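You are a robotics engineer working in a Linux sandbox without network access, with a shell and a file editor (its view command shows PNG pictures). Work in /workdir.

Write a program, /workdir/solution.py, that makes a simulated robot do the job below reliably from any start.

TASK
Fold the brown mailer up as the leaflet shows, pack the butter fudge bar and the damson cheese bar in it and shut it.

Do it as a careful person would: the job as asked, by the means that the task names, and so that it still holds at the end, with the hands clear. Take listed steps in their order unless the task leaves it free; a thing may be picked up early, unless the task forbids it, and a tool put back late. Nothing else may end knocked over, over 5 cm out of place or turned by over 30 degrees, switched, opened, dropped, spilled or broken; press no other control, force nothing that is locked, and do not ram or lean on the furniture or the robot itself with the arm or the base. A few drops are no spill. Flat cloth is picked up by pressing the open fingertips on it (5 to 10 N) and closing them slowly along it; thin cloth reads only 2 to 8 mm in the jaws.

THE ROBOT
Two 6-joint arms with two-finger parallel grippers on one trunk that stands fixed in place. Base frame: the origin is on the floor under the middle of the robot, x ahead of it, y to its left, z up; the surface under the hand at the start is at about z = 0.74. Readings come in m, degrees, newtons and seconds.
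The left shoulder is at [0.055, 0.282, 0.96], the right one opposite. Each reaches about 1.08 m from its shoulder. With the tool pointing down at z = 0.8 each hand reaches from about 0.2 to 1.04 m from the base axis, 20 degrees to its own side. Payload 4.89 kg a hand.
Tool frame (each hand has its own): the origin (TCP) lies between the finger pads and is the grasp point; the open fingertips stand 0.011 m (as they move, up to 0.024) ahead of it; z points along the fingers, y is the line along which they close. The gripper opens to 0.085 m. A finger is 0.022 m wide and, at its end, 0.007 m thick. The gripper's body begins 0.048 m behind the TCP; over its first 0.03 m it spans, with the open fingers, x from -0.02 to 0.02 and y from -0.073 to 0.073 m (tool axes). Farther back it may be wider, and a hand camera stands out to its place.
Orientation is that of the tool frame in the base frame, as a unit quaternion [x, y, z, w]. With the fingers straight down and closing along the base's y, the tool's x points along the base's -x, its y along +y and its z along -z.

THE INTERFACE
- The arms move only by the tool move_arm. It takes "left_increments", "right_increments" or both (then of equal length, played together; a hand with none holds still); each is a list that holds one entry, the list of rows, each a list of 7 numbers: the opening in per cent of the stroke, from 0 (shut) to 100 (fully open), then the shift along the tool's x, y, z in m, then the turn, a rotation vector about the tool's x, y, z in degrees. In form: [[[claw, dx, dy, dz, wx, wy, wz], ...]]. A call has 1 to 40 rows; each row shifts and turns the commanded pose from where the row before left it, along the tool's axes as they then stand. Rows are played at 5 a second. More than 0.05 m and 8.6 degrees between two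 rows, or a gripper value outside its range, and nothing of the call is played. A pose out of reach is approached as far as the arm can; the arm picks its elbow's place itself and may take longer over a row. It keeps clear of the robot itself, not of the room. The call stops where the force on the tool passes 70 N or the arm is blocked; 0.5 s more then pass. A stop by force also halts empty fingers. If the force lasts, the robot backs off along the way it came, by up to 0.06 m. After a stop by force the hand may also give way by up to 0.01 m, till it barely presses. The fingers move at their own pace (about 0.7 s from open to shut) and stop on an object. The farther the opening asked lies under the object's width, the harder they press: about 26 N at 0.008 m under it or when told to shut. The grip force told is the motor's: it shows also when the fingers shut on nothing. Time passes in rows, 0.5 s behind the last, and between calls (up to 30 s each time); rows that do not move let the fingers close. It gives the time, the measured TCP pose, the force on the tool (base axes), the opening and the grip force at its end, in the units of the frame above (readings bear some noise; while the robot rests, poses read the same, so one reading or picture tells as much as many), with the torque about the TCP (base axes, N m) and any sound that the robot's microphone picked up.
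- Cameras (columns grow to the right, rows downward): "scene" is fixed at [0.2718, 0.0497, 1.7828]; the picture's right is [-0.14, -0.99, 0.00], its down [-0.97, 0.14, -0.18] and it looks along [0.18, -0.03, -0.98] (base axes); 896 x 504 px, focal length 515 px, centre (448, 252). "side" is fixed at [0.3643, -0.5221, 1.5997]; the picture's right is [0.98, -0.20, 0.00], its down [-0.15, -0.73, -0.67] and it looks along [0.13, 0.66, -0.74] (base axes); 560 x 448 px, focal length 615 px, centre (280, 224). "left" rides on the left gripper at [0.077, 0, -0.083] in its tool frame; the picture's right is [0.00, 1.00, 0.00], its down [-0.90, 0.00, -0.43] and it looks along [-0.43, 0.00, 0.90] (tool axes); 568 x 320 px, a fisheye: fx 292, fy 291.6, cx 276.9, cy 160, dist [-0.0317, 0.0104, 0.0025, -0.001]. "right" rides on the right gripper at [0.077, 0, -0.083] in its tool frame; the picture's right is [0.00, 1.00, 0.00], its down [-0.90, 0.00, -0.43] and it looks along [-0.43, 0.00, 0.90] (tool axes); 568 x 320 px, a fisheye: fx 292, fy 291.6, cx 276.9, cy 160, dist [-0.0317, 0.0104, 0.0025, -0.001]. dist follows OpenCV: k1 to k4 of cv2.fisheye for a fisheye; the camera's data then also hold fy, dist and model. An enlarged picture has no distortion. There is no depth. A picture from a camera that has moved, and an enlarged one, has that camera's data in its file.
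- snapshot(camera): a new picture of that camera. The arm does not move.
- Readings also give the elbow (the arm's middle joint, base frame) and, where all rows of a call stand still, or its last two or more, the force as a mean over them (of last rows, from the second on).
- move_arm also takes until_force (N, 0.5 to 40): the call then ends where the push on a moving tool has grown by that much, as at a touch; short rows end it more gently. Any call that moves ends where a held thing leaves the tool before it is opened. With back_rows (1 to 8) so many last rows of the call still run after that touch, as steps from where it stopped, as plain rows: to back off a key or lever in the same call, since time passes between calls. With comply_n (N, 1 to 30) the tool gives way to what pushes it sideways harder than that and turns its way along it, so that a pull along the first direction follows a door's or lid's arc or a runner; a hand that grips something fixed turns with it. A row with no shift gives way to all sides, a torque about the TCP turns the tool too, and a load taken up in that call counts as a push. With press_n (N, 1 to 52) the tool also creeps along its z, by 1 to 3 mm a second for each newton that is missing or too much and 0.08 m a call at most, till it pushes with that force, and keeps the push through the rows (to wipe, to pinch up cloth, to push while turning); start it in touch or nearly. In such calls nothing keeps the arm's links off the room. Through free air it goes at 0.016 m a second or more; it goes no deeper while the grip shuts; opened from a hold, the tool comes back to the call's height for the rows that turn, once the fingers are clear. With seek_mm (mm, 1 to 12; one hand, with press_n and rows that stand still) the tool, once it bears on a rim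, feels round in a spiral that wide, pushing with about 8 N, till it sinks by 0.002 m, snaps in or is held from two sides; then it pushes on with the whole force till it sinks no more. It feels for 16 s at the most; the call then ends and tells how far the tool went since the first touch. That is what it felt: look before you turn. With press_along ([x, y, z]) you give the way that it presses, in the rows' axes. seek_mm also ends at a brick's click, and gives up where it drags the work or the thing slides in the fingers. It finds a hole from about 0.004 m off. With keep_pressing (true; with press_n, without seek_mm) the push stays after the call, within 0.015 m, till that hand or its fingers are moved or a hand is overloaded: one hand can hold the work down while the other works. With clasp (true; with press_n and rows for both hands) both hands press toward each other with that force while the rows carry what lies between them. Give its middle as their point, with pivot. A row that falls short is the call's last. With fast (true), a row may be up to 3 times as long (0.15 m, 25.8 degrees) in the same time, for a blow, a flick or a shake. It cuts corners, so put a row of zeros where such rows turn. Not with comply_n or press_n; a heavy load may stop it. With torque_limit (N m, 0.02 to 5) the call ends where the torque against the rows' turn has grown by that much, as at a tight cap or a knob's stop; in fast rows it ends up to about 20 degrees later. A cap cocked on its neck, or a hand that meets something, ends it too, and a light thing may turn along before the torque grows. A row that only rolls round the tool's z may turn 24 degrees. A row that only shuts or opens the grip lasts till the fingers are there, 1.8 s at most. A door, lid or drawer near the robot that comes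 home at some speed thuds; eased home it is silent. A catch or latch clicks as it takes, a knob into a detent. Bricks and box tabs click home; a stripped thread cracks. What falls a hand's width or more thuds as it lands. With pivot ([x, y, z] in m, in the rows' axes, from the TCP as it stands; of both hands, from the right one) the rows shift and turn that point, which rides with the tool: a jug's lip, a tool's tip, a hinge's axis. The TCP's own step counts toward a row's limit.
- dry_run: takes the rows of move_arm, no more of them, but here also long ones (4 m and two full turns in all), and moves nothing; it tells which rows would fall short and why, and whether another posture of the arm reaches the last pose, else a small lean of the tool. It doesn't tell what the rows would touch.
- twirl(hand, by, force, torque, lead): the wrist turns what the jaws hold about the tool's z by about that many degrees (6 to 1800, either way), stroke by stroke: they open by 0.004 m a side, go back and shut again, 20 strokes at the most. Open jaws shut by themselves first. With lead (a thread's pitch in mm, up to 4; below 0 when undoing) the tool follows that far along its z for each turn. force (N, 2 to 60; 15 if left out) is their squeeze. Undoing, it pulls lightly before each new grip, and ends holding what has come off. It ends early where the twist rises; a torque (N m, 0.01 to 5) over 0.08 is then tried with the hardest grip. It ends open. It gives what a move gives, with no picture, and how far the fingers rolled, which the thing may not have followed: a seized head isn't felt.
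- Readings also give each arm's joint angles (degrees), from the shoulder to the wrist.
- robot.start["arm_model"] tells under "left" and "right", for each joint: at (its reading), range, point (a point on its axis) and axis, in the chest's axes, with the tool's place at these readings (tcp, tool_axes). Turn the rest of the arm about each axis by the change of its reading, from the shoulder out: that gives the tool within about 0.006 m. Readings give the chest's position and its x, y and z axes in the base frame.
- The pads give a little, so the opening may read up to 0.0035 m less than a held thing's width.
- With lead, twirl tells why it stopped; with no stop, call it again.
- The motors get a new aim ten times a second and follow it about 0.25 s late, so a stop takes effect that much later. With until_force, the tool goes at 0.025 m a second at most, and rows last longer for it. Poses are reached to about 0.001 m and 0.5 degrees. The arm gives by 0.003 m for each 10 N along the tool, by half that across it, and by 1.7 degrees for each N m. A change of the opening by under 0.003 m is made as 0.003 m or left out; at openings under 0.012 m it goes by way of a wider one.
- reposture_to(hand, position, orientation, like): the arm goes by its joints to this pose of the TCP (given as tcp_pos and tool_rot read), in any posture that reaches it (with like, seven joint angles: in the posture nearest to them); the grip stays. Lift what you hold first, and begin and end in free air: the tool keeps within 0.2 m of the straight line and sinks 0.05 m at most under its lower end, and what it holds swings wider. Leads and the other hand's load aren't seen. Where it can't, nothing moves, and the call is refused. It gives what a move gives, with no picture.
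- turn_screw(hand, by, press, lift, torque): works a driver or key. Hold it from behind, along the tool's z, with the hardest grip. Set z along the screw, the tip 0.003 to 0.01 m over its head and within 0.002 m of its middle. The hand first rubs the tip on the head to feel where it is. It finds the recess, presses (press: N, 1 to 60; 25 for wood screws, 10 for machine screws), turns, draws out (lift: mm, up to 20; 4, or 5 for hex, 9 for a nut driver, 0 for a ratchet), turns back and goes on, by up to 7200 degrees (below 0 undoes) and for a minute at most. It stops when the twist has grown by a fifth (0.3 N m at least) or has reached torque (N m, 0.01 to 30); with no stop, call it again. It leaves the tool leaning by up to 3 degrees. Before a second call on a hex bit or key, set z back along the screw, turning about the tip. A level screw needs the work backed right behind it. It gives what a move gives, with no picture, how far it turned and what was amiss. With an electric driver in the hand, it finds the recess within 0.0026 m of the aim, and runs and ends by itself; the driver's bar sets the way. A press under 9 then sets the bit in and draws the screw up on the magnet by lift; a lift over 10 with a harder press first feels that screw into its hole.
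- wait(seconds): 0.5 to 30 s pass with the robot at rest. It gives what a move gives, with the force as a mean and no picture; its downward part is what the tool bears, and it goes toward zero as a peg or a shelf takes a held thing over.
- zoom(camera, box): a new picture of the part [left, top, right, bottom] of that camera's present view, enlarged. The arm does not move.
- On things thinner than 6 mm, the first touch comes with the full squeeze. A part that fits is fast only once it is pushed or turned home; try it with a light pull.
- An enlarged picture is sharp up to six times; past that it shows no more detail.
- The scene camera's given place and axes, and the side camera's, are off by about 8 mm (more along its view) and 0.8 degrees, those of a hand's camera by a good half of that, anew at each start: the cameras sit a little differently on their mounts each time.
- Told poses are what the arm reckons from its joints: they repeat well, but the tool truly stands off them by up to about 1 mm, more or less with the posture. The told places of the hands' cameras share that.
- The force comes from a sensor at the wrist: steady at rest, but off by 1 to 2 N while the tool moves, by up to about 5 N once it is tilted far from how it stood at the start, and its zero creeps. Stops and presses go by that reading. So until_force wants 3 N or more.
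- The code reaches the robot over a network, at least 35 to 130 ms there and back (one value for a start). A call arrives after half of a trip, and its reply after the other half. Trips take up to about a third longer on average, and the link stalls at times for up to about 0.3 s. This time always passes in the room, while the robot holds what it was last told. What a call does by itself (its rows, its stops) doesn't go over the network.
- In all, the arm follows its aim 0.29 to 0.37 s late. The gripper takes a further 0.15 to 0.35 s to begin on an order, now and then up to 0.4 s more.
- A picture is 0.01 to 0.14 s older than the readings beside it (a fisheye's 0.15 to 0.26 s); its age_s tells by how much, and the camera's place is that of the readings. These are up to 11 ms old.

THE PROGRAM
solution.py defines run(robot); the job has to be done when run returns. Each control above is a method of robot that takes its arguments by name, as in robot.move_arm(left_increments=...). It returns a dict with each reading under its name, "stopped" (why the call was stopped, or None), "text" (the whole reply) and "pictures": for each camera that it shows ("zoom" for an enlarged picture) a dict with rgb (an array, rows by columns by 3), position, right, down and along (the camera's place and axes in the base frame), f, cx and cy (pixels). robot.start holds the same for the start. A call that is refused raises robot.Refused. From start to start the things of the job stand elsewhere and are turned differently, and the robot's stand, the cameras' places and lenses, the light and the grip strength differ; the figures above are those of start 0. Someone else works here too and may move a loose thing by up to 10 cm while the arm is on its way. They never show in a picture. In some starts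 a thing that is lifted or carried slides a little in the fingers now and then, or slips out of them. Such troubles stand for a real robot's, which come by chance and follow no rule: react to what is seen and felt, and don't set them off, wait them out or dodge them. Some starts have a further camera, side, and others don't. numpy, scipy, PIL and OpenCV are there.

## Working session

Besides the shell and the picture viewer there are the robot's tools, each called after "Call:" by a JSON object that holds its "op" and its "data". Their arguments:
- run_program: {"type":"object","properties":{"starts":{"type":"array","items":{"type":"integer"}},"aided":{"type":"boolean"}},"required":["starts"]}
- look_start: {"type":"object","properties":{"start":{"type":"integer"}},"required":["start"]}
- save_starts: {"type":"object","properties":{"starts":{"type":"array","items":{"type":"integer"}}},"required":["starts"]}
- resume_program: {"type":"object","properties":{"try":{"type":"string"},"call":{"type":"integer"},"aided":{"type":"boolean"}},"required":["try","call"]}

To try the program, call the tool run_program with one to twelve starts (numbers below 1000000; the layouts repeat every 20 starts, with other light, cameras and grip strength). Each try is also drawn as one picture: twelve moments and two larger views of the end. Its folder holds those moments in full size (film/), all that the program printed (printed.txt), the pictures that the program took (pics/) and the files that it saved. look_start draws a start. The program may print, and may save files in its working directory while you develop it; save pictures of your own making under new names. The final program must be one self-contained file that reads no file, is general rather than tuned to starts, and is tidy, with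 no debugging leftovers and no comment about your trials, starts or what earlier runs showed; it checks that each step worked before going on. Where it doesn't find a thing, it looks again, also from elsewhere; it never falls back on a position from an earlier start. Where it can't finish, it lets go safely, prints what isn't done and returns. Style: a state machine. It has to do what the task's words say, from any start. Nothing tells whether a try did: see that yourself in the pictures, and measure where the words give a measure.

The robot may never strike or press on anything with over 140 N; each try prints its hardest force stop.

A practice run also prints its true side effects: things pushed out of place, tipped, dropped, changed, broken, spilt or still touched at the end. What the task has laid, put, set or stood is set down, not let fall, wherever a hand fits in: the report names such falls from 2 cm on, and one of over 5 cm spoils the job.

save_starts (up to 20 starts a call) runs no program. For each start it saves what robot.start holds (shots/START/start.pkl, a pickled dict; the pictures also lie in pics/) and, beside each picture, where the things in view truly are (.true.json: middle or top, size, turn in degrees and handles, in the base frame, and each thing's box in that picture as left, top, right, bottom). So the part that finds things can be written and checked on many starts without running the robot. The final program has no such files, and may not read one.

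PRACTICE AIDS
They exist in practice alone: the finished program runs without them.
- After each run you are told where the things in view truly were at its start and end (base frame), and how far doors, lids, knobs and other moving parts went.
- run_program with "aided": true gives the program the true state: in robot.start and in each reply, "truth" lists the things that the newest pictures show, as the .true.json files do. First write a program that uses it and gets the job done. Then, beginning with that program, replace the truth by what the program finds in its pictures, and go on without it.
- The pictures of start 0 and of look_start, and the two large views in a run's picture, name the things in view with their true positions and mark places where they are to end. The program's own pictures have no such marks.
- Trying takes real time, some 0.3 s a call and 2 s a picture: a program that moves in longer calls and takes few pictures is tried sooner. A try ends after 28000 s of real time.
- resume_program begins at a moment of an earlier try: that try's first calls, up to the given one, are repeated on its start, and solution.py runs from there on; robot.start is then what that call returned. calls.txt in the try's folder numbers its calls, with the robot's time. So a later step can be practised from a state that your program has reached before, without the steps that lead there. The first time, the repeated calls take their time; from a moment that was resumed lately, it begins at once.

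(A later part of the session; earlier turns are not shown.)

Call:
{"op": "run_program", "data": {"starts": [305,312,313,314,315,316,317,318,319,325,333,341], "aided": false}}

```text
start 305: the program ran to its end; ended at 659 s after 330 calls; force stops 0; side effects: none; picture: runs/046_start305/film.png
truly, at the start (base frame, m): brown mailer middle [0.59, 0.139, 0.741], turned -103.0 degrees; butter fudge bar middle [0.734, 0.371, 0.75], turned 165.0 degrees; brown mailer inside top [0.594, 0.138, 0.743], turned -103.0 degrees; damson cheese bar middle [0.732, -0.195, 0.75], turned 179.0 degrees; brown mailer left wall top middle [0.626, 0.299, 0.741], turned to 0.0 degrees (shut 90.0, open 0.0); brown mailer left inner wall middle [0.634, 0.334, 0.741], turned to 0.0 degrees (shut 90.0, open 0.0); brown mailer left outer wall middle [0.618, 0.263, 0.741], turned to -0.0 degrees (shut 90.0, open 0.0); brown mailer left front ear middle [0.527, 0.272, 0.741], turned to -0.0 degrees (shut 90.0, open 0.0); brown mailer right back ear middle [0.654, 0.006, 0.741], turned to 0.0 degrees (shut 90.0, open 0.0); brown mailer right lid wing middle [0.747, -0.005, 0.741], turned to 0.0 degrees (shut 90.0, open 0.0); brown mailer right inner wall middle [0.547, -0.056, 0.741], turned to 0.0 degrees (shut 90.0, open 0.0); brown mailer right wall top middle [0.555, -0.021, 0.741], turned to 0.0 degrees (shut 90.0, open 0.0); brown mailer left back ear middle [0.705, 0.233, 0.741], turned to 0.0 degrees (shut 90.0, open 0.0); brown mailer right outer wall middle [0.563, 0.015, 0.741], turned to -0.0 degrees (shut 90.0, open 0.0); brown mailer front wall middle [0.5, 0.159, 0.741], turned to 0.0 degrees (shut 90.0, open 0.0); brown mailer lid middle [0.77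, 0.099, 0.741], turned to -0.0 degrees (shut 90.0, open 0.0)
truly, at the end (base frame, m): brown mailer middle [0.48, -0.033, 0.741], turned -87.0 degrees; butter fudge bar middle [0.48, 0.014, 0.753], turned -178.0 degrees; brown mailer inside top [0.484, -0.033, 0.743], turned -87.0 degrees; damson cheese bar middle [0.482, -0.05, 0.753], turned -176.0 degrees; brown mailer left wall top middle [0.475, 0.057, 0.808], turned to 90.6 degrees (shut 90.0, open 0.0); brown mailer right wall top middle [0.485, -0.123, 0.808], turned to 92.8 degrees (shut 90.0, open 0.0); brown mailer left outer wall middle [0.475, 0.06, 0.775], turned to 89.6 degrees (shut 90.0, open 0.0); brown mailer right outer wall middle [0.485, -0.127, 0.775], turned to 89.6 degrees (shut 90.0, open 0.0); brown mailer left lid wing middle [0.476, 0.049, 0.781], turned to 90.5 degrees (shut 90.0, open 0.0); brown mailer left front ear middle [0.442, 0.055, 0.774], turned to 89.5 degrees (shut 90.0, open 0.0); brown mailer right lid wing middle [0.485, -0.114, 0.781], turned to 91.1 degrees (shut 90.0, open 0.0); brown mailer right front ear middle [0.452, -0.125, 0.774], turned to 89.5 degrees (shut 90.0, open 0.0); brown mailer left inner wall middle [0.475, 0.053, 0.775], turned to 88.7 degrees (shut 90.0, open 0.0); brown mailer right inner wall middle [0.485, -0.119, 0.775], turned to 86.6 degrees (shut 90.0, open 0.0); brown mailer left back ear middle [0.507, 0.059, 0.773], turned to 89.5 degrees (shut 90.0, open 0.0); brown mailer right back ear middle [0.517, -0.121, 0.773], turned to 89.5 degrees (shut 90.0, open 0.0)
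truly, parts that move: brown mailer left wall top turns from 90 (shut) to 0 (open) degrees: 0 at the start, -0.7 to 92.2 on the way, 90.6 at the end; brown mailer left inner wall turns from 90 (shut) to 0 (open) degrees: 0 at the start, 0 to 128 on the way, 88.7 at the end; brown mailer left outer wall turns from 90 (shut) to 0 (open) degrees: -0 at the start, -2 to 90.4 on the way, 89.6 at the end; brown mailer left front ear turns from 90 (shut) to 0 (open) degrees: -0 at the start, -62.5 to 158.4 on the way, 89.5 at the end; brown mailer right back ear turns from 90 (shut) to 0 (open) degrees: 0 at the start, -67.7 to 157 on the way, 89.5 at the end; brown mailer right lid wing turns from 90 (shut) to 0 (open) degrees: 0 at the start, 0 to 167.1 on the way, 91.1 at the end; brown mailer right inner wall turns from 90 (shut) to 0 (open) degrees: 0 at the start, 0 to 130.6 on the way, 86.6 at the end; brown mailer right wall top turns from 90 (shut) to 0 (open) degrees: 0 at the start, -0.6 to 93.5 on the way, 92.8 at the end
The mailer is folded, packed and shut.

start 312: the program ran to its end; ended at 626 s after 304 calls; force stops 0; side effects: none; picture: runs/046_start312/film.png
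truly, at the start (base frame, m): brown mailer middle [0.594, -0.105, 0.741], turned -126.0 degrees; butter fudge bar middle [0.704, 0.29, 0.75], turned -155.0 degrees; brown mailer inside top [0.597, -0.107, 0.743], turned -126.0 degrees; damson cheese bar middle [0.643, -0.393, 0.75], turned -81.0 degrees; brown mailer right lid wing middle [0.681, -0.298, 0.742], turned to 0.0 degrees (shut 90.0, open 0.0); brown mailer right back ear middle [0.601, -0.252, 0.741], turned to -0.0 degrees (shut 90.0, open 0.0); brown mailer left front ear middle [0.588, 0.043, 0.741], turned to -0.0 degrees (shut 90.0, open 0.0); brown mailer lid middle [0.743, -0.211, 0.742], turned to 0.0 degrees (shut 90.0, open 0.0); brown mailer tuck flap middle [0.814, -0.262, 0.741], turned to -0.0 degrees (shut 90.0, open 0.0); brown mailer back wall middle [0.67, -0.158, 0.741], turned to 0.0 degrees (shut 90.0, open 0.0); brown mailer left wall top middle [0.689, 0.029, 0.742], turned to -0.0 degrees (shut 90.0, open 0.0); brown mailer right outer wall middle [0.52, -0.208, 0.741], turned to -0.0 degrees (shut 90.0, open 0.0); brown mailer left outer wall middle [0.668, -0.001, 0.742], turned to 0.0 degrees (shut 90.0, open 0.0); brown mailer right wall top middle [0.499, -0.238, 0.741], turned to 0.0 degrees (shut 90.0, open 0.0); brown mailer front wall middle [0.519, -0.051, 0.741], turned to 0.0 degrees (shut 90.0, open 0.0); brown mailer left inner wall middle [0.711, 0.058, 0.742], turned to -0.0 degrees (shut 90.0, open 0.0)
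truly, at the end (base frame, m): brown mailer middle [0.483, -0.032, 0.741], turned -87.0 degrees; butter fudge bar middle [0.483, 0.017, 0.753], turned -176.0 degrees; brown mailer inside top [0.487, -0.032, 0.743], turned -87.0 degrees; damson cheese bar middle [0.485, -0.05, 0.753], turned 3.0 degrees; brown mailer left wall top middle [0.479, 0.058, 0.808], turned to 90.4 degrees (shut 90.0, open 0.0); brown mailer right wall top middle [0.487, -0.122, 0.808], turned to 93.1 degrees (shut 90.0, open 0.0); brown mailer right outer wall middle [0.487, -0.126, 0.775], turned to 89.6 degrees (shut 90.0, open 0.0); brown mailer left outer wall middle [0.479, 0.061, 0.775], turned to 89.6 degrees (shut 90.0, open 0.0); brown mailer left lid wing middle [0.48, 0.049, 0.782], turned to 91.0 degrees (shut 90.0, open 0.0); brown mailer right lid wing middle [0.487, -0.113, 0.782], turned to 91.1 degrees (shut 90.0, open 0.0); brown mailer left front ear middle [0.446, 0.056, 0.774], turned to 89.5 degrees (shut 90.0, open 0.0); brown mailer right front ear middle [0.454, -0.124, 0.774], turned to 89.5 degrees (shut 90.0, open 0.0); brown mailer left inner wall middle [0.479, 0.054, 0.775], turned to 89.0 degrees (shut 90.0, open 0.0); brown mailer right inner wall middle [0.487, -0.118, 0.775], turned to 86.3 degrees (shut 90.0, open 0.0); brown mailer right back ear middle [0.519, -0.121, 0.773], turned to 89.5 degrees (shut 90.0, open 0.0); brown mailer left back ear middle [0.511, 0.059, 0.773], turned to 89.5 degrees (shut 90.0, open 0.0)
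truly, parts that move: brown mailer right lid wing turns from 90 (shut) to 0 (open) degrees: 0 at the start, 0 to 167.1 on the way, 91.1 at the end; brown mailer right back ear turns from 90 (shut) to 0 (open) degrees: -0 at the start, -64.6 to 156.7 on the way, 89.5 at the end; brown mailer left front ear turns from 90 (shut) to 0 (open) degrees: -0 at the start, -66.5 to 157.9 on the way, 89.5 at the end; brown mailer lid turns from 90 (shut) to 0 (open) degrees: 0 at the start, -1.8 to 90.5 on the way, 90.5 at the end; brown mailer tuck flap turns from 90 (shut) to 0 (open) degrees: -0 at the start, -43.1 to 112.2 on the way, 89.2 at the end; brown mailer back wall turns from 90 (shut) to 0 (open) degrees: 0 at the start, 0 to 160 on the way, 91.1 at the end; brown mailer left wall top turns from 90 (shut) to 0 (open) degrees: -0 at the start, -0.4 to 92.1 on the way, 90.4 at the end; brown mailer right outer wall turns from 90 (shut) to 0 (open) degrees: -0 at the start, -0 to 90.5 on the way, 89.6 at the end
The mailer is folded, packed and shut.

start 313: the program ran to its end; ended at 626 s after 311 calls; force stops 0; side effects: none; picture: runs/046_start313/film.png
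truly, at the start (base frame, m): brown mailer middle [0.382, -0.046, 0.741], turned -59.0 degrees; butter fudge bar middle [0.53, 0.222, 0.75], turned 154.0 degrees; brown mailer inside top [0.385, -0.044, 0.743], turned -59.0 degrees; damson cheese bar middle [0.513, -0.348, 0.75], turned -139.0 degrees; leaflet middle [0.802, 0.045, 0.873], turned -76.0 degrees; brown mailer tuck flap middle [0.612, 0.095, 0.741], turned to -0.0 degrees (shut 90.0, open 0.0); brown mailer left lid wing middle [0.483, 0.142, 0.741], turned to 0.0 degrees (shut 90.0, open 0.0); brown mailer lid middle [0.538, 0.05, 0.741], turned to -0.0 degrees (shut 90.0, open 0.0); brown mailer right inner wall middle [0.486, -0.216, 0.741], turned to 0.0 degrees (shut 90.0, open 0.0); brown mailer right lid wing middle [0.594, -0.041, 0.741], turned to 0.0 degrees (shut 90.0, open 0.0); brown mailer left back ear middle [0.399, 0.101, 0.741], turned to 0.0 degrees (shut 90.0, open 0.0); brown mailer right wall top middle [0.467, -0.185, 0.741], turned to 0.0 degrees (shut 90.0, open 0.0); brown mailer back wall middle [0.461, 0.003, 0.741], turned to -0.0 degrees (shut 90.0, open 0.0); brown mailer right back ear middle [0.52, -0.097, 0.741], turned to 0.0 degrees (shut 90.0, open 0.0); brown mailer right outer wall middle [0.448, -0.154, 0.741], turned to -0.0 degrees (shut 90.0, open 0.0)
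truly, at the end (base frame, m): brown mailer middle [0.399, -0.051, 0.741], turned -87.0 degrees; butter fudge bar middle [0.398, -0.004, 0.753], turned -177.0 degrees; damson cheese bar middle [0.403, -0.069, 0.753], turned -177.0 degrees; brown mailer left wall top middle [0.395, 0.039, 0.809], turned to 87.8 degrees (shut 90.0, open 0.0); brown mailer right wall top middle [0.403, -0.141, 0.808], turned to 93.3 degrees (shut 90.0, open 0.0); brown mailer left outer wall middle [0.395, 0.042, 0.775], turned to 89.6 degrees (shut 90.0, open 0.0); brown mailer right outer wall middle [0.403, -0.144, 0.775], turned to 89.6 degrees (shut 90.0, open 0.0); brown mailer left lid wing middle [0.396, 0.031, 0.781], turned to 90.7 degrees (shut 90.0, open 0.0); brown mailer left front ear middle [0.362, 0.037, 0.774], turned to 89.5 degrees (shut 90.0, open 0.0); brown mailer left inner wall middle [0.395, 0.035, 0.776], turned to 91.5 degrees (shut 90.0, open 0.0); brown mailer right lid wing middle [0.404, -0.133, 0.781], turned to 90.4 degrees (shut 90.0, open 0.0); brown mailer right inner wall middle [0.403, -0.137, 0.775], turned to 86.0 degrees (shut 90.0, open 0.0); brown mailer left back ear middle [0.427, 0.04, 0.773], turned to 89.5 degrees (shut 90.0, open 0.0); brown mailer right back ear middle [0.435, -0.14, 0.773], turned to 89.5 degrees (shut 90.0, open 0.0); brown mailer lid middle [0.399, -0.051, 0.806], turned to 91.1 degrees (shut 90.0, open 0.0); brown mailer tuck flap middle [0.343, -0.054, 0.774], turned to 88.6 degrees (shut 90.0, open 0.0)
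truly, parts that move: brown mailer tuck flap turns from 90 (shut) to 0 (open) degrees: -0 at the start, -42.2 to 109.7 on the way, 88.6 at the end; brown mailer left lid wing turns from 90 (shut) to 0 (open) degrees: 0 at the start, 0 to 166.8 on the way, 90.7 at the end; brown mailer lid turns from 90 (shut) to 0 (open) degrees: -0 at the start, -1.6 to 91.1 on the way, 91.1 at the end; brown mailer right inner wall turns from 90 (shut) to 0 (open) degrees: 0 at the start, 0 to 130.8 on the way, 86 at the end; brown mailer right lid wing turns from 90 (shut) to 0 (open) degrees: 0 at the start, 0 to 166.7 on the way, 90.4 at the end; brown mailer left back ear turns from 90 (shut) to 0 (open) degrees: 0 at the start, -70.1 to 156.9 on the way, 89.5 at the end; brown mailer right wall top turns from 90 (shut) to 0 (open) degrees: 0 at the start, -0.7 to 94.4 on the way, 93.3 at the end; brown mailer back wall turns from 90 (shut) to 0 (open) degrees: -0 at the start, -0 to 161.4 on the way, 91.1 at the end
The mailer is folded, packed and shut.

start 314: the program ran to its end; ended at 626 s after 322 calls; force stops 1, the hardest at 70 N; side effects: none; picture: runs/046_start314/film.png
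truly, at the start (base frame, m): brown mailer middle [0.5, 0.049, 0.741], turned -78.0 degrees; butter fudge bar middle [0.549, 0.434, 0.75], turned 76.0 degrees; brown mailer inside top [0.504, 0.05, 0.743], turned -78.0 degrees; damson cheese bar middle [0.628, -0.257, 0.75], turned 88.0 degrees; brown mailer right inner wall middle [0.541, -0.147, 0.741], turned to 0.0 degrees (shut 90.0, open 0.0); brown mailer right wall top middle [0.533, -0.111, 0.741], turned to 0.0 degrees (shut 90.0, open 0.0); brown mailer right back ear middle [0.613, -0.046, 0.741], turned to 0.0 degrees (shut 90.0, open 0.0); brown mailer right outer wall middle [0.526, -0.075, 0.741], turned to -0.0 degrees (shut 90.0, open 0.0); brown mailer right lid wing middle [0.701, -0.018, 0.741], turned to 0.0 degrees (shut 90.0, open 0.0); brown mailer right front ear middle [0.434, -0.083, 0.741], turned to -0.0 degrees (shut 90.0, open 0.0); brown mailer left lid wing middle [0.658, 0.191, 0.741], turned to 0.0 degrees (shut 90.0, open 0.0); brown mailer back wall middle [0.59, 0.068, 0.741], turned to -0.0 degrees (shut 90.0, open 0.0); brown mailer left back ear middle [0.565, 0.182, 0.741], turned to 0.0 degrees (shut 90.0, open 0.0); brown mailer left inner wall middle [0.459, 0.245, 0.741], turned to 0.0 degrees (shut 90.0, open 0.0); brown mailer lid middle [0.679, 0.087, 0.741], turned to -0.0 degrees (shut 90.0, open 0.0); brown mailer left wall top middle [0.466, 0.21, 0.741], turned to 0.0 degrees (shut 90.0, open 0.0)
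truly, at the end (base frame, m): brown mailer middle [0.478, 0.038, 0.741], turned -90.0 degrees; butter fudge bar middle [0.478, 0.088, 0.753], turned 1.0 degrees; brown mailer inside top [0.482, 0.038, 0.743], turned -90.0 degrees; damson cheese bar middle [0.481, 0.021, 0.753], turned -179.0 degrees; brown mailer left wall top middle [0.477, 0.129, 0.809], turned to 85.8 degrees (shut 90.0, open 0.0); brown mailer right wall top middle [0.478, -0.052, 0.808], turned to 92.5 degrees (shut 90.0, open 0.0); brown mailer left outer wall middle [0.477, 0.132, 0.775], turned to 89.6 degrees (shut 90.0, open 0.0); brown mailer right outer wall middle [0.478, -0.055, 0.775], turned to 89.6 degrees (shut 90.0, open 0.0); brown mailer left lid wing middle [0.478, 0.12, 0.781], turned to 90.8 degrees (shut 90.0, open 0.0); brown mailer left front ear middle [0.444, 0.128, 0.774], turned to 89.5 degrees (shut 90.0, open 0.0); brown mailer left inner wall middle [0.477, 0.125, 0.776], turned to 93.6 degrees (shut 90.0, open 0.0); brown mailer right front ear middle [0.445, -0.052, 0.774], turned to 89.5 degrees (shut 90.0, open 0.0); brown mailer right inner wall middle [0.478, -0.048, 0.775], turned to 86.9 degrees (shut 90.0, open 0.0); brown mailer left back ear middle [0.509, 0.129, 0.773], turned to 89.5 degrees (shut 90.0, open 0.0); brown mailer right back ear middle [0.51, -0.052, 0.773], turned to 89.5 degrees (shut 90.0, open 0.0); brown mailer lid middle [0.478, 0.038, 0.806], turned to 91.3 degrees (shut 90.0, open 0.0)
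truly, parts that move: brown mailer right inner wall turns from 90 (shut) to 0 (open) degrees: 0 at the start, 0 to 130.5 on the way, 86.9 at the end; brown mailer right wall top turns from 90 (shut) to 0 (open) degrees: 0 at the start, -0.6 to 93.5 on the way, 92.5 at the end; brown mailer right back ear turns from 90 (shut) to 0 (open) degrees: 0 at the start, -61.6 to 157.2 on the way, 89.5 at the end; brown mailer right outer wall turns from 90 (shut) to 0 (open) degrees: -0 at the start, -0.1 to 90.5 on the way, 89.6 at the end; brown mailer right lid wing turns from 90 (shut) to 0 (open) degrees: 0 at the start, 0 to 169.8 on the way, 92.2 at the end; brown mailer right front ear turns from 90 (shut) to 0 (open) degrees: -0 at the start, -62.8 to 158.3 on the way, 89.5 at the end; brown mailer left lid wing turns from 90 (shut) to 0 (open) degrees: 0 at the start, 0 to 166.8 on the way, 90.8 at the end; brown mailer back wall turns from 90 (shut) to 0 (open) degrees: -0 at the start, -0 to 159.1 on the way, 90.9 at the end
The mailer is folded, packed and shut.

start 315: the program ran to its end; ended at 636 s after 315 calls; force stops 0; side effects: none; picture: runs/046_start315/film.png
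truly, at the start (base frame, m): brown mailer middle [0.436, 0.053, 0.741], turned -105.0 degrees; butter fudge bar middle [0.586, 0.371, 0.75], turned -61.0 degrees; brown mailer inside top [0.44, 0.052, 0.743], turned -105.0 degrees; damson cheese bar middle [0.48, -0.307, 0.75], turned -14.0 degrees; brown mailer right lid wing middle [0.587, -0.096, 0.741], turned to 0.0 degrees (shut 90.0, open 0.0); brown mailer left inner wall middle [0.487, 0.247, 0.741], turned to 0.0 degrees (shut 90.0, open 0.0); brown mailer left wall top middle [0.478, 0.212, 0.741], turned to 0.0 degrees (shut 90.0, open 0.0); brown mailer right back ear middle [0.495, -0.082, 0.741], turned to 0.0 degrees (shut 90.0, open 0.0); brown mailer left back ear middle [0.554, 0.143, 0.741], turned to 0.0 degrees (shut 90.0, open 0.0); leaflet middle [0.861, 0.133, 0.873], turned -88.0 degrees; brown mailer left outer wall middle [0.468, 0.176, 0.741], turned to -0.0 degrees (shut 90.0, open 0.0); brown mailer left lid wing middle [0.641, 0.111, 0.741], turned to 0.0 degrees (shut 90.0, open 0.0); brown mailer tuck flap middle [0.698, -0.015, 0.741], turned to -0.0 degrees (shut 90.0, open 0.0); brown mailer right inner wall middle [0.386, -0.14, 0.741], turned to 0.0 degrees (shut 90.0, open 0.0); brown mailer lid middle [0.614, 0.007, 0.741], turned to -0.0 degrees (shut 90.0, open 0.0); brown mailer right wall top middle [0.395, -0.105, 0.741], turned to 0.0 degrees (shut 90.0, open 0.0)
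truly, at the end (base frame, m): brown mailer middle [0.439, -0.029, 0.741], turned -91.0 degrees; butter fudge bar middle [0.44, 0.02, 0.753], turned 0.0 degrees; brown mailer inside top [0.443, -0.029, 0.743], turned -91.0 degrees; damson cheese bar middle [0.441, -0.047, 0.753], turned -1.0 degrees; brown mailer left wall top middle [0.44, 0.061, 0.809], turned to 87.2 degrees (shut 90.0, open 0.0); brown mailer right wall top middle [0.438, -0.119, 0.808], turned to 92.0 degrees (shut 90.0, open 0.0); brown mailer left outer wall middle [0.44, 0.064, 0.775], turned to 89.6 degrees (shut 90.0, open 0.0); brown mailer right outer wall middle [0.438, -0.123, 0.775], turned to 89.6 degrees (shut 90.0, open 0.0); brown mailer left lid wing middle [0.441, 0.052, 0.781], turned to 91.1 degrees (shut 90.0, open 0.0); brown mailer left front ear middle [0.407, 0.061, 0.774], turned to 89.5 degrees (shut 90.0, open 0.0); brown mailer left inner wall middle [0.44, 0.057, 0.776], turned to 92.1 degrees (shut 90.0, open 0.0); brown mailer right lid wing middle [0.439, -0.111, 0.781], turned to 91.2 degrees (shut 90.0, open 0.0); brown mailer right front ear middle [0.405, -0.119, 0.774], turned to 89.5 degrees (shut 90.0, open 0.0); brown mailer left back ear middle [0.472, 0.061, 0.773], turned to 89.5 degrees (shut 90.0, open 0.0); brown mailer right inner wall middle [0.438, -0.116, 0.775], turned to 87.4 degrees (shut 90.0, open 0.0); brown mailer right back ear middle [0.47, -0.12, 0.773], turned to 89.5 degrees (shut 90.0, open 0.0)
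truly, parts that move: brown mailer right lid wing turns from 90 (shut) to 0 (open) degrees: 0 at the start, 0 to 165.7 on the way, 91.2 at the end; brown mailer left inner wall turns from 90 (shut) to 0 (open) degrees: 0 at the start, 0 to 126.4 on the way, 92.1 at the end; brown mailer left wall top turns from 90 (shut) to 0 (open) degrees: 0 at the start, -0.6 to 87.6 on the way, 87.2 at the end; brown mailer right back ear turns from 90 (shut) to 0 (open) degrees: 0 at the start, -63.2 to 157.6 on the way, 89.5 at the end; brown mailer left back ear turns from 90 (shut) to 0 (open) degrees: 0 at the start, -63.2 to 156.2 on the way, 89.5 at the end; brown mailer left outer wall turns from 90 (shut) to 0 (open) degrees: -0 at the start, -1.1 to 90.4 on the way, 89.6 at the end; brown mailer left lid wing turns from 90 (shut) to 0 (open) degrees: 0 at the start, 0 to 167 on the way, 91.1 at the end; brown mailer tuck flap turns from 90 (shut) to 0 (open) degrees: -0 at the start, -42.1 to 113.9 on the way, 88.4 at the end
The mailer is folded, packed and shut.

start 316: the program ran to its end; ended at 652 s after 315 calls; force stops 0; side effects: none; picture: runs/046_start316/film.png
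truly, at the start (base frame, m): brown mailer middle [0.458, -0.141, 0.741], turned -79.0 degrees; butter fudge bar middle [0.648, 0.314, 0.75], turned -72.0 degrees; brown mailer inside top [0.462, -0.141, 0.743], turned -79.0 degrees; damson cheese bar middle [0.612, -0.279, 0.75], turned -120.0 degrees; brown mailer left lid wing middle [0.617, -0.001, 0.741], turned to 0.0 degrees (shut 90.0, open 0.0); brown mailer left back ear middle [0.525, -0.01, 0.741], turned to 0.0 degrees (shut 90.0, open 0.0); brown mailer left inner wall middle [0.419, 0.055, 0.741], turned to 0.0 degrees (shut 90.0, open 0.0); brown mailer right inner wall middle [0.497, -0.338, 0.741], turned to 0.0 degrees (shut 90.0, open 0.0); brown mailer right wall top middle [0.49, -0.302, 0.741], turned to 0.0 degrees (shut 90.0, open 0.0); brown mailer left wall top middle [0.426, 0.019, 0.741], turned to 0.0 degrees (shut 90.0, open 0.0); brown mailer right outer wall middle [0.482, -0.266, 0.741], turned to -0.0 degrees (shut 90.0, open 0.0); brown mailer right back ear middle [0.57, -0.238, 0.741], turned to 0.0 degrees (shut 90.0, open 0.0); brown mailer left outer wall middle [0.433, -0.017, 0.741], turned to -0.0 degrees (shut 90.0, open 0.0); brown mailer right lid wing middle [0.659, -0.211, 0.741], turned to 0.0 degrees (shut 90.0, open 0.0); brown mailer right front ear middle [0.391, -0.273, 0.741], turned to -0.0 degrees (shut 90.0, open 0.0); brown mailer lid middle [0.638, -0.106, 0.741], turned to -0.0 degrees (shut 90.0, open 0.0)
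truly, at the end (base frame, m): brown mailer middle [0.442, -0.029, 0.741], turned -88.0 degrees; butter fudge bar middle [0.442, 0.019, 0.753], turned 3.0 degrees; brown mailer inside top [0.446, -0.029, 0.743], turned -88.0 degrees; damson cheese bar middle [0.444, -0.047, 0.753], turned -178.0 degrees; brown mailer left wall top middle [0.439, 0.061, 0.809], turned to 88.4 degrees (shut 90.0, open 0.0); brown mailer right wall top middle [0.445, -0.119, 0.808], turned to 93.5 degrees (shut 90.0, open 0.0); brown mailer left outer wall middle [0.439, 0.064, 0.775], turned to 89.6 degrees (shut 90.0, open 0.0); brown mailer right outer wall middle [0.445, -0.123, 0.775], turned to 89.6 degrees (shut 90.0, open 0.0); brown mailer left lid wing middle [0.44, 0.052, 0.782], turned to 91.7 degrees (shut 90.0, open 0.0); brown mailer left front ear middle [0.406, 0.06, 0.774], turned to 89.5 degrees (shut 90.0, open 0.0); brown mailer right lid wing middle [0.446, -0.11, 0.782], turned to 92.1 degrees (shut 90.0, open 0.0); brown mailer left inner wall middle [0.44, 0.057, 0.776], turned to 91.0 degrees (shut 90.0, open 0.0); brown mailer right front ear middle [0.412, -0.12, 0.774], turned to 89.5 degrees (shut 90.0, open 0.0); brown mailer right inner wall middle [0.445, -0.116, 0.775], turned to 85.9 degrees (shut 90.0, open 0.0); brown mailer left back ear middle [0.471, 0.062, 0.773], turned to 89.5 degrees (shut 90.0, open 0.0); brown mailer right back ear middle [0.477, -0.118, 0.773], turned to 89.5 degrees (shut 90.0, open 0.0)
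truly, parts that move: brown mailer left lid wing turns from 90 (shut) to 0 (open) degrees: 0 at the start, 0 to 167.2 on the way, 91.7 at the end; brown mailer left back ear turns from 90 (shut) to 0 (open) degrees: 0 at the start, -70.4 to 156.2 on the way, 89.5 at the end; brown mailer left inner wall turns from 90 (shut) to 0 (open) degrees: 0 at the start, 0 to 125.6 on the way, 91 at the end; brown mailer right inner wall turns from 90 (shut) to 0 (open) degrees: 0 at the start, 0 to 129.5 on the way, 85.9 at the end; brown mailer right wall top turns from 90 (shut) to 0 (open) degrees: 0 at the start, -1.3 to 94.9 on the way, 93.5 at the end; brown mailer left wall top turns from 90 (shut) to 0 (open) degrees: 0 at the start, -1 to 89.1 on the way, 88.4 at the end; brown mailer right outer wall turns from 90 (shut) to 0 (open) degrees: -0 at the start, -0.1 to 90.5 on the way, 89.6 at the end; brown mailer right back ear turns from 90 (shut) to 0 (open) degrees: 0 at the start, -70.4 to 157.8 on the way, 89.5 at the end
The mailer is folded, packed and shut.

start 317: the program ran to its end; ended at 594 s after 296 calls; force stops 0; side effects: none; picture: runs/046_start317/film.png
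truly, at the start (base frame, m): brown mailer middle [0.522, -0.026, 0.741], turned -105.0 degrees; butter fudge bar middle [0.648, 0.254, 0.75], turned 128.0 degrees; brown mailer inside top [0.526, -0.027, 0.743], turned -105.0 degrees; damson cheese bar middle [0.696, -0.331, 0.75], turned 148.0 degrees; brown mailer left wall top middle [0.566, 0.132, 0.741], turned to 0.0 degrees (shut 90.0, open 0.0); brown mailer left inner wall middle [0.576, 0.167, 0.741], turned to 0.0 degrees (shut 90.0, open 0.0); brown mailer left outer wall middle [0.556, 0.096, 0.741], turned to -0.0 degrees (shut 90.0, open 0.0); brown mailer left front ear middle [0.466, 0.11, 0.741], turned to -0.0 degrees (shut 90.0, open 0.0); brown mailer left back ear middle [0.641, 0.062, 0.741], turned to 0.0 degrees (shut 90.0, open 0.0); brown mailer front wall middle [0.434, -0.001, 0.741], turned to 0.0 degrees (shut 90.0, open 0.0); brown mailer back wall middle [0.612, -0.051, 0.741], turned to -0.0 degrees (shut 90.0, open 0.0); brown mailer left lid wing middle [0.728, 0.028, 0.741], turned to 0.0 degrees (shut 90.0, open 0.0); brown mailer right inner wall middle [0.469, -0.219, 0.741], turned to 0.0 degrees (shut 90.0, open 0.0); brown mailer right back ear middle [0.579, -0.162, 0.741], turned to 0.0 degrees (shut 90.0, open 0.0); brown mailer right wall top middle [0.479, -0.184, 0.741], turned to 0.0 degrees (shut 90.0, open 0.0); brown mailer right outer wall middle [0.489, -0.148, 0.741], turned to -0.0 degrees (shut 90.0, open 0.0)
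truly, at the end (base frame, m): brown mailer middle [0.495, -0.034, 0.741], turned -90.0 degrees; butter fudge bar middle [0.496, 0.013, 0.753], turned -179.0 degrees; brown mailer inside top [0.499, -0.034, 0.743], turned -90.0 degrees; damson cheese bar middle [0.496, -0.052, 0.753], turned -180.0 degrees; brown mailer left wall top middle [0.494, 0.056, 0.809], turned to 89.1 degrees (shut 90.0, open 0.0); brown mailer right wall top middle [0.495, -0.124, 0.808], turned to 92.7 degrees (shut 90.0, open 0.0); brown mailer left outer wall middle [0.494, 0.059, 0.775], turned to 89.6 degrees (shut 90.0, open 0.0); brown mailer right outer wall middle [0.495, -0.128, 0.775], turned to 89.6 degrees (shut 90.0, open 0.0); brown mailer left front ear middle [0.461, 0.056, 0.774], turned to 89.5 degrees (shut 90.0, open 0.0); brown mailer left lid wing middle [0.495, 0.047, 0.781], turned to 92.1 degrees (shut 90.0, open 0.0); brown mailer right lid wing middle [0.496, -0.116, 0.781], turned to 91.3 degrees (shut 90.0, open 0.0); brown mailer right front ear middle [0.462, -0.124, 0.774], turned to 89.5 degrees (shut 90.0, open 0.0); brown mailer left inner wall middle [0.494, 0.052, 0.776], turned to 90.3 degrees (shut 90.0, open 0.0); brown mailer right inner wall middle [0.495, -0.121, 0.775], turned to 86.7 degrees (shut 90.0, open 0.0); brown mailer right back ear middle [0.527, -0.124, 0.773], turned to 89.5 degrees (shut 90.0, open 0.0); brown mailer left back ear middle [0.526, 0.056, 0.773], turned to 89.5 degrees (shut 90.0, open 0.0)
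truly, parts that move: brown mailer left wall top turns from 90 (shut) to 0 (open) degrees: 0 at the start, -0.9 to 90.1 on the way, 89.1 at the end; brown mailer left inner wall turns from 90 (shut) to 0 (open) degrees: 0 at the start, 0 to 125.4 on the way, 90.3 at the end; brown mailer left outer wall turns from 90 (shut) to 0 (open) degrees: -0 at the start, -0.3 to 90.4 on the way, 89.6 at the end; brown mailer left front ear turns from 90 (shut) to 0 (open) degrees: -0 at the start, -66.4 to 157.1 on the way, 89.5 at the end; brown mailer left back ear turns from 90 (shut) to 0 (open) degrees: 0 at the start, -62.6 to 158.2 on the way, 89.5 at the end; brown mailer front wall turns from 90 (shut) to 0 (open) degrees: 0 at the start, 0 to 160.4 on the way, 89.4 at the end; brown mailer back wall turns from 90 (shut) to 0 (open) degrees: -0 at the start, -0 to 159.4 on the way, 90.9 at the end; brown mailer left lid wing turns from 90 (shut) to 0 (open) degrees: 0 at the start, 0 to 169 on the way, 92.1 at the end
The mailer is folded, packed and shut.

start 318: the program ran to its end; ended at 582 s after 296 calls; force stops 0; side effects: none; picture: runs/046_start318/film.png
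truly, at the start (base frame, m): brown mailer middle [0.442, 0.04, 0.741], turned -60.0 degrees; butter fudge bar middle [0.524, 0.347, 0.75], turned -159.0 degrees; brown mailer inside top [0.446, 0.042, 0.743], turned -60.0 degrees; damson cheese bar middle [0.463, -0.353, 0.75], turned 139.0 degrees; brown mailer left lid wing middle [0.549, 0.225, 0.741], turned to 0.0 degrees (shut 90.0, open 0.0); brown mailer left back ear middle [0.464, 0.187, 0.741], turned to 0.0 degrees (shut 90.0, open 0.0); brown mailer lid middle [0.602, 0.132, 0.741], turned to -0.0 degrees (shut 90.0, open 0.0); brown mailer back wall middle [0.523, 0.086, 0.741], turned to -0.0 degrees (shut 90.0, open 0.0); brown mailer left outer wall middle [0.379, 0.151, 0.741], turned to -0.0 degrees (shut 90.0, open 0.0); brown mailer tuck flap middle [0.677, 0.175, 0.741], turned to -0.0 degrees (shut 90.0, open 0.0); brown mailer left wall top middle [0.361, 0.183, 0.741], turned to 0.0 degrees (shut 90.0, open 0.0); brown mailer left inner wall middle [0.343, 0.214, 0.741], turned to 0.0 degrees (shut 90.0, open 0.0); brown mailer right lid wing middle [0.655, 0.039, 0.741], turned to 0.0 degrees (shut 90.0, open 0.0); brown mailer right back ear middle [0.579, -0.015, 0.741], turned to 0.0 degrees (shut 90.0, open 0.0); brown mailer left front ear middle [0.306, 0.096, 0.741], turned to -0.0 degrees (shut 90.0, open 0.0); brown mailer front wall middle [0.362, -0.005, 0.741], turned to 0.0 degrees (shut 90.0, open 0.0)
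truly, at the end (base frame, m): brown mailer middle [0.455, -0.03, 0.741], turned -88.0 degrees; butter fudge bar middle [0.457, 0.018, 0.753], turned -178.0 degrees; brown mailer inside top [0.459, -0.029, 0.743], turned -88.0 degrees; damson cheese bar middle [0.457, -0.047, 0.753], turned -178.0 degrees; brown mailer left wall top middle [0.452, 0.061, 0.809], turned to 86.2 degrees (shut 90.0, open 0.0); brown mailer right wall top middle [0.458, -0.12, 0.808], turned to 92.9 degrees (shut 90.0, open 0.0); brown mailer left outer wall middle [0.452, 0.064, 0.775], turned to 89.6 degrees (shut 90.0, open 0.0); brown mailer right outer wall middle [0.458, -0.123, 0.775], turned to 89.6 degrees (shut 90.0, open 0.0); brown mailer left lid wing middle [0.453, 0.052, 0.781], turned to 91.3 degrees (shut 90.0, open 0.0); brown mailer left front ear middle [0.419, 0.059, 0.774], turned to 89.5 degrees (shut 90.0, open 0.0); brown mailer left inner wall middle [0.452, 0.057, 0.776], turned to 93.2 degrees (shut 90.0, open 0.0); brown mailer right lid wing middle [0.459, -0.111, 0.781], turned to 91.3 degrees (shut 90.0, open 0.0); brown mailer right front ear middle [0.425, -0.121, 0.774], turned to 89.5 degrees (shut 90.0, open 0.0); brown mailer right inner wall middle [0.458, -0.116, 0.775], turned to 86.5 degrees (shut 90.0, open 0.0); brown mailer left back ear middle [0.484, 0.061, 0.773], turned to 89.5 degrees (shut 90.0, open 0.0); brown mailer right back ear middle [0.49, -0.119, 0.773], turned to 89.5 degrees (shut 90.0, open 0.0)
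truly, parts that move: brown mailer left lid wing turns from 90 (shut) to 0 (open) degrees: 0 at the start, 0 to 168.3 on the way, 91.3 at the end; brown mailer left back ear turns from 90 (shut) to 0 (open) degrees: 0 at the start, -58.3 to 157.8 on the way, 89.5 at the end; brown mailer lid turns from 90 (shut) to 0 (open) degrees: -0 at the start, -1.4 to 91.3 on the way, 91.3 at the end; brown mailer back wall turns from 90 (shut) to 0 (open) degrees: -0 at the start, -0 to 158.2 on the way, 91 at the end; brown mailer left outer wall turns from 90 (shut) to 0 (open) degrees: -0 at the start, -0 to 90.5 on the way, 89.6 at the end; brown mailer tuck flap turns from 90 (shut) to 0 (open) degrees: -0 at the start, -42.7 to 109.7 on the way, 88.3 at the end; brown mailer left wall top turns from 90 (shut) to 0 (open) degrees: 0 at the start, -0.7 to 86.6 on the way, 86.2 at the end; brown mailer left inner wall turns from 90 (shut) to 0 (open) degrees: 0 at the start, 0 to 125.1 on the way, 93.2 at the end
The mailer is folded, packed and shut.

start 319: the program ran to its end; ended at 642 s after 315 calls; force stops 0; side effects: none; picture: runs/046_start319/film.png
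truly, at the start (base frame, m): brown mailer middle [0.522, -0.148, 0.741], turned 24.0 degrees; butter fudge bar middle [0.581, 0.275, 0.75], turned 5.0 degrees; brown mailer inside top [0.52, -0.144, 0.743], turned 24.0 degrees; damson cheese bar middle [0.684, -0.334, 0.75], turned 31.0 degrees; brown mailer front wall middle [0.559, -0.232, 0.741], turned to 0.0 degrees (shut 90.0, open 0.0); brown mailer right lid wing middle [0.546, 0.064, 0.741], turned to 0.0 degrees (shut 90.0, open 0.0); brown mailer left front ear middle [0.452, -0.278, 0.741], turned to -0.0 degrees (shut 90.0, open 0.0); brown mailer right front ear middle [0.665, -0.184, 0.741], turned to -0.0 degrees (shut 90.0, open 0.0); brown mailer right back ear middle [0.592, -0.017, 0.741], turned to 0.0 degrees (shut 90.0, open 0.0); brown mailer left outer wall middle [0.406, -0.199, 0.741], turned to -0.0 degrees (shut 90.0, open 0.0); brown mailer right inner wall middle [0.705, -0.067, 0.741], turned to 0.0 degrees (shut 90.0, open 0.0); brown mailer right wall top middle [0.672, -0.082, 0.741], turned to 0.0 degrees (shut 90.0, open 0.0); brown mailer left wall top middle [0.372, -0.213, 0.741], turned to -0.0 degrees (shut 90.0, open 0.0); brown mailer lid middle [0.448, 0.02, 0.741], turned to -0.0 degrees (shut 90.0, open 0.0); brown mailer tuck flap middle [0.413, 0.1, 0.741], turned to -0.0 degrees (shut 90.0, open 0.0); brown mailer right outer wall middle [0.638, -0.097, 0.741], turned to -0.0 degrees (shut 90.0, open 0.0)
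truly, at the end (base frame, m): brown mailer middle [0.491, -0.027, 0.741], turned -88.0 degrees; butter fudge bar middle [0.49, 0.021, 0.753], turned 3.0 degrees; brown mailer inside top [0.495, -0.026, 0.743], turned -88.0 degrees; damson cheese bar middle [0.496, -0.045, 0.753], turned 2.0 degrees; brown mailer left wall top middle [0.488, 0.064, 0.809], turned to 87.8 degrees (shut 90.0, open 0.0); brown mailer right wall top middle [0.495, -0.117, 0.808], turned to 91.6 degrees (shut 90.0, open 0.0); brown mailer left outer wall middle [0.488, 0.067, 0.775], turned to 89.6 degrees (shut 90.0, open 0.0); brown mailer right outer wall middle [0.495, -0.12, 0.775], turned to 89.6 degrees (shut 90.0, open 0.0); brown mailer left front ear middle [0.455, 0.062, 0.774], turned to 89.5 degrees (shut 90.0, open 0.0); brown mailer left lid wing middle [0.489, 0.055, 0.782], turned to 92.2 degrees (shut 90.0, open 0.0); brown mailer left inner wall middle [0.488, 0.06, 0.776], turned to 91.6 degrees (shut 90.0, open 0.0); brown mailer right lid wing middle [0.495, -0.107, 0.782], turned to 92.9 degrees (shut 90.0, open 0.0); brown mailer right front ear middle [0.462, -0.118, 0.774], turned to 89.5 degrees (shut 90.0, open 0.0); brown mailer right inner wall middle [0.495, -0.113, 0.775], turned to 87.8 degrees (shut 90.0, open 0.0); brown mailer left back ear middle [0.52, 0.065, 0.773], turned to 89.5 degrees (shut 90.0, open 0.0); brown mailer right back ear middle [0.527, -0.115, 0.773], turned to 89.5 degrees (shut 90.0, open 0.0)
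truly, parts that move: brown mailer front wall turns from 90 (shut) to 0 (open) degrees: 0 at the start, 0 to 160.1 on the way, 89.3 at the end; brown mailer right lid wing turns from 90 (shut) to 0 (open) degrees: 0 at the start, 0 to 168 on the way, 92.9 at the end; brown mailer left front ear turns from 90 (shut) to 0 (open) degrees: -0 at the start, -65.5 to 157.8 on the way, 89.5 at the end; brown mailer right front ear turns from 90 (shut) to 0 (open) degrees: -0 at the start, -65.5 to 157.2 on the way, 89.5 at the end; brown mailer right back ear turns from 90 (shut) to 0 (open) degrees: 0 at the start, -63.2 to 156.1 on the way, 89.5 at the end; brown mailer left outer wall turns from 90 (shut) to 0 (open) degrees: -0 at the start, -2.7 to 90.4 on the way, 89.6 at the end; brown mailer right inner wall turns from 90 (shut) to 0 (open) degrees: 0 at the start, 0 to 131.1 on the way, 87.8 at the end; brown mailer right wall top turns from 90 (shut) to 0 (open) degrees: 0 at the start, -1.1 to 92.6 on the way, 91.6 at the end
The mailer is folded, packed and shut.

start 325: the program ran to its end; ended at 672 s after 330 calls; force stops 0; side effects: none; picture: runs/046_start325/film.png
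truly, at the start (base frame, m): brown mailer middle [0.59, 0.139, 0.741], turned -103.0 degrees; butter fudge bar middle [0.734, 0.37, 0.75], turned 165.0 degrees; brown mailer inside top [0.594, 0.138, 0.743], turned -103.0 degrees; damson cheese bar middle [0.732, -0.195, 0.75], turned 179.0 degrees; brown mailer left front ear middle [0.527, 0.272, 0.741], turned to -0.0 degrees (shut 90.0, open 0.0); brown mailer left inner wall middle [0.634, 0.334, 0.741], turned to 0.0 degrees (shut 90.0, open 0.0); brown mailer left wall top middle [0.626, 0.299, 0.741], turned to 0.0 degrees (shut 90.0, open 0.0); brown mailer left outer wall middle [0.618, 0.263, 0.741], turned to -0.0 degrees (shut 90.0, open 0.0); brown mailer right inner wall middle [0.547, -0.056, 0.741], turned to 0.0 degrees (shut 90.0, open 0.0); brown mailer right wall top middle [0.555, -0.021, 0.741], turned to 0.0 degrees (shut 90.0, open 0.0); brown mailer right outer wall middle [0.563, 0.015, 0.741], turned to -0.0 degrees (shut 90.0, open 0.0); brown mailer right back ear middle [0.654, 0.006, 0.741], turned to 0.0 degrees (shut 90.0, open 0.0); brown mailer right front ear middle [0.476, 0.045, 0.741], turned to -0.0 degrees (shut 90.0, open 0.0); brown mailer front wall middle [0.501, 0.159, 0.741], turned to 0.0 degrees (shut 90.0, open 0.0); brown mailer left back ear middle [0.705, 0.232, 0.741], turned to 0.0 degrees (shut 90.0, open 0.0); brown mailer right lid wing middle [0.747, -0.006, 0.741], turned to 0.0 degrees (shut 90.0, open 0.0)
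truly, at the end (base frame, m): brown mailer middle [0.478, -0.033, 0.741], turned -88.0 degrees; butter fudge bar middle [0.476, 0.015, 0.753], turned -177.0 degrees; brown mailer inside top [0.482, -0.033, 0.743], turned -88.0 degrees; damson cheese bar middle [0.48, -0.051, 0.753], turned -177.0 degrees; brown mailer left wall top middle [0.474, 0.057, 0.809], turned to 88.7 degrees (shut 90.0, open 0.0); brown mailer right wall top middle [0.481, -0.123, 0.808], turned to 93.2 degrees (shut 90.0, open 0.0); brown mailer left outer wall middle [0.474, 0.06, 0.775], turned to 89.6 degrees (shut 90.0, open 0.0); brown mailer right outer wall middle [0.481, -0.127, 0.775], turned to 89.6 degrees (shut 90.0, open 0.0); brown mailer left lid wing middle [0.475, 0.048, 0.782], turned to 92.9 degrees (shut 90.0, open 0.0); brown mailer left front ear middle [0.441, 0.056, 0.774], turned to 89.5 degrees (shut 90.0, open 0.0); brown mailer left inner wall middle [0.474, 0.053, 0.776], turned to 90.7 degrees (shut 90.0, open 0.0); brown mailer right lid wing middle [0.482, -0.115, 0.782], turned to 90.5 degrees (shut 90.0, open 0.0); brown mailer right front ear middle [0.448, -0.124, 0.774], turned to 89.5 degrees (shut 90.0, open 0.0); brown mailer right inner wall middle [0.481, -0.119, 0.775], turned to 86.2 degrees (shut 90.0, open 0.0); brown mailer left back ear middle [0.506, 0.058, 0.773], turned to 89.5 degrees (shut 90.0, open 0.0); brown mailer right back ear middle [0.513, -0.122, 0.773], turned to 89.5 degrees (shut 90.0, open 0.0)
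truly, parts that move: brown mailer left front ear turns from 90 (shut) to 0 (open) degrees: -0 at the start, -65.8 to 159.3 on the way, 89.5 at the end; brown mailer left inner wall turns from 90 (shut) to 0 (open) degrees: 0 at the start, 0 to 128.7 on the way, 90.7 at the end; brown mailer left wall top turns from 90 (shut) to 0 (open) degrees: 0 at the start, -0.8 to 89.5 on the way, 88.7 at the end; brown mailer left outer wall turns from 90 (shut) to 0 (open) degrees: -0 at the start, -1.9 to 90.4 on the way, 89.6 at the end; brown mailer right inner wall turns from 90 (shut) to 0 (open) degrees: 0 at the start, 0 to 132.1 on the way, 86.2 at the end; brown mailer right wall top turns from 90 (shut) to 0 (open) degrees: 0 at the start, -0.5 to 93.8 on the way, 93.2 at the end; brown mailer right outer wall turns from 90 (shut) to 0 (open) degrees: -0 at the start, -0 to 90.5 on the way, 89.6 at the end; brown mailer right back ear turns from 90 (shut) to 0 (open) degrees: 0 at the start, -58.9 to 158.1 on the way, 89.5 at the end
The mailer is folded, packed and shut.

start 333: the program ran to its end; ended at 680 s after 347 calls; force stops 0; side effects: none; picture: runs/046_start333/film.png
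truly, at the start (base frame, m): brown mailer middle [0.382, -0.046, 0.741], turned -59.0 degrees; butter fudge bar middle [0.53, 0.222, 0.75], turned 154.0 degrees; brown mailer inside top [0.385, -0.044, 0.743], turned -59.0 degrees; damson cheese bar middle [0.513, -0.348, 0.75], turned -139.0 degrees; brown mailer tuck flap middle [0.612, 0.095, 0.741], turned to -0.0 degrees (shut 90.0, open 0.0); leaflet middle [0.802, 0.045, 0.873], turned -76.0 degrees; brown mailer left lid wing middle [0.483, 0.142, 0.741], turned to 0.0 degrees (shut 90.0, open 0.0); brown mailer lid middle [0.538, 0.05, 0.741], turned to -0.0 degrees (shut 90.0, open 0.0); brown mailer right inner wall middle [0.486, -0.216, 0.741], turned to 0.0 degrees (shut 90.0, open 0.0); brown mailer right lid wing middle [0.594, -0.041, 0.741], turned to 0.0 degrees (shut 90.0, open 0.0); brown mailer left back ear middle [0.399, 0.101, 0.741], turned to 0.0 degrees (shut 90.0, open 0.0); brown mailer back wall middle [0.461, 0.003, 0.741], turned to -0.0 degrees (shut 90.0, open 0.0); brown mailer right wall top middle [0.467, -0.185, 0.741], turned to 0.0 degrees (shut 90.0, open 0.0); brown mailer right outer wall middle [0.448, -0.154, 0.741], turned to -0.0 degrees (shut 90.0, open 0.0); brown mailer right back ear middle [0.52, -0.097, 0.741], turned to 0.0 degrees (shut 90.0, open 0.0); brown mailer left outer wall middle [0.315, 0.063, 0.741], turned to -0.0 degrees (shut 90.0, open 0.0)
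truly, at the end (base frame, m): brown mailer middle [0.401, -0.054, 0.741], turned -86.0 degrees; butter fudge bar middle [0.4, -0.007, 0.753], turned -175.0 degrees; brown mailer inside top [0.405, -0.054, 0.743], turned -86.0 degrees; damson cheese bar middle [0.404, -0.072, 0.753], turned -176.0 degrees; brown mailer left wall top middle [0.395, 0.036, 0.809], turned to 87.7 degrees (shut 90.0, open 0.0); brown mailer right wall top middle [0.407, -0.144, 0.808], turned to 92.9 degrees (shut 90.0, open 0.0); brown mailer left outer wall middle [0.395, 0.039, 0.775], turned to 89.6 degrees (shut 90.0, open 0.0); brown mailer right outer wall middle [0.407, -0.148, 0.775], turned to 89.6 degrees (shut 90.0, open 0.0); brown mailer left lid wing middle [0.397, 0.027, 0.781], turned to 91.6 degrees (shut 90.0, open 0.0); brown mailer left front ear middle [0.362, 0.034, 0.774], turned to 89.5 degrees (shut 90.0, open 0.0); brown mailer left inner wall middle [0.396, 0.032, 0.776], turned to 91.7 degrees (shut 90.0, open 0.0); brown mailer right lid wing middle [0.407, -0.135, 0.781], turned to 91.9 degrees (shut 90.0, open 0.0); brown mailer right front ear middle [0.374, -0.146, 0.774], turned to 89.5 degrees (shut 90.0, open 0.0); brown mailer right inner wall middle [0.406, -0.14, 0.775], turned to 86.5 degrees (shut 90.0, open 0.0); brown mailer left back ear middle [0.427, 0.038, 0.773], turned to 89.5 degrees (shut 90.0, open 0.0); brown mailer right back ear middle [0.439, -0.142, 0.773], turned to 89.5 degrees (shut 90.0, open 0.0)
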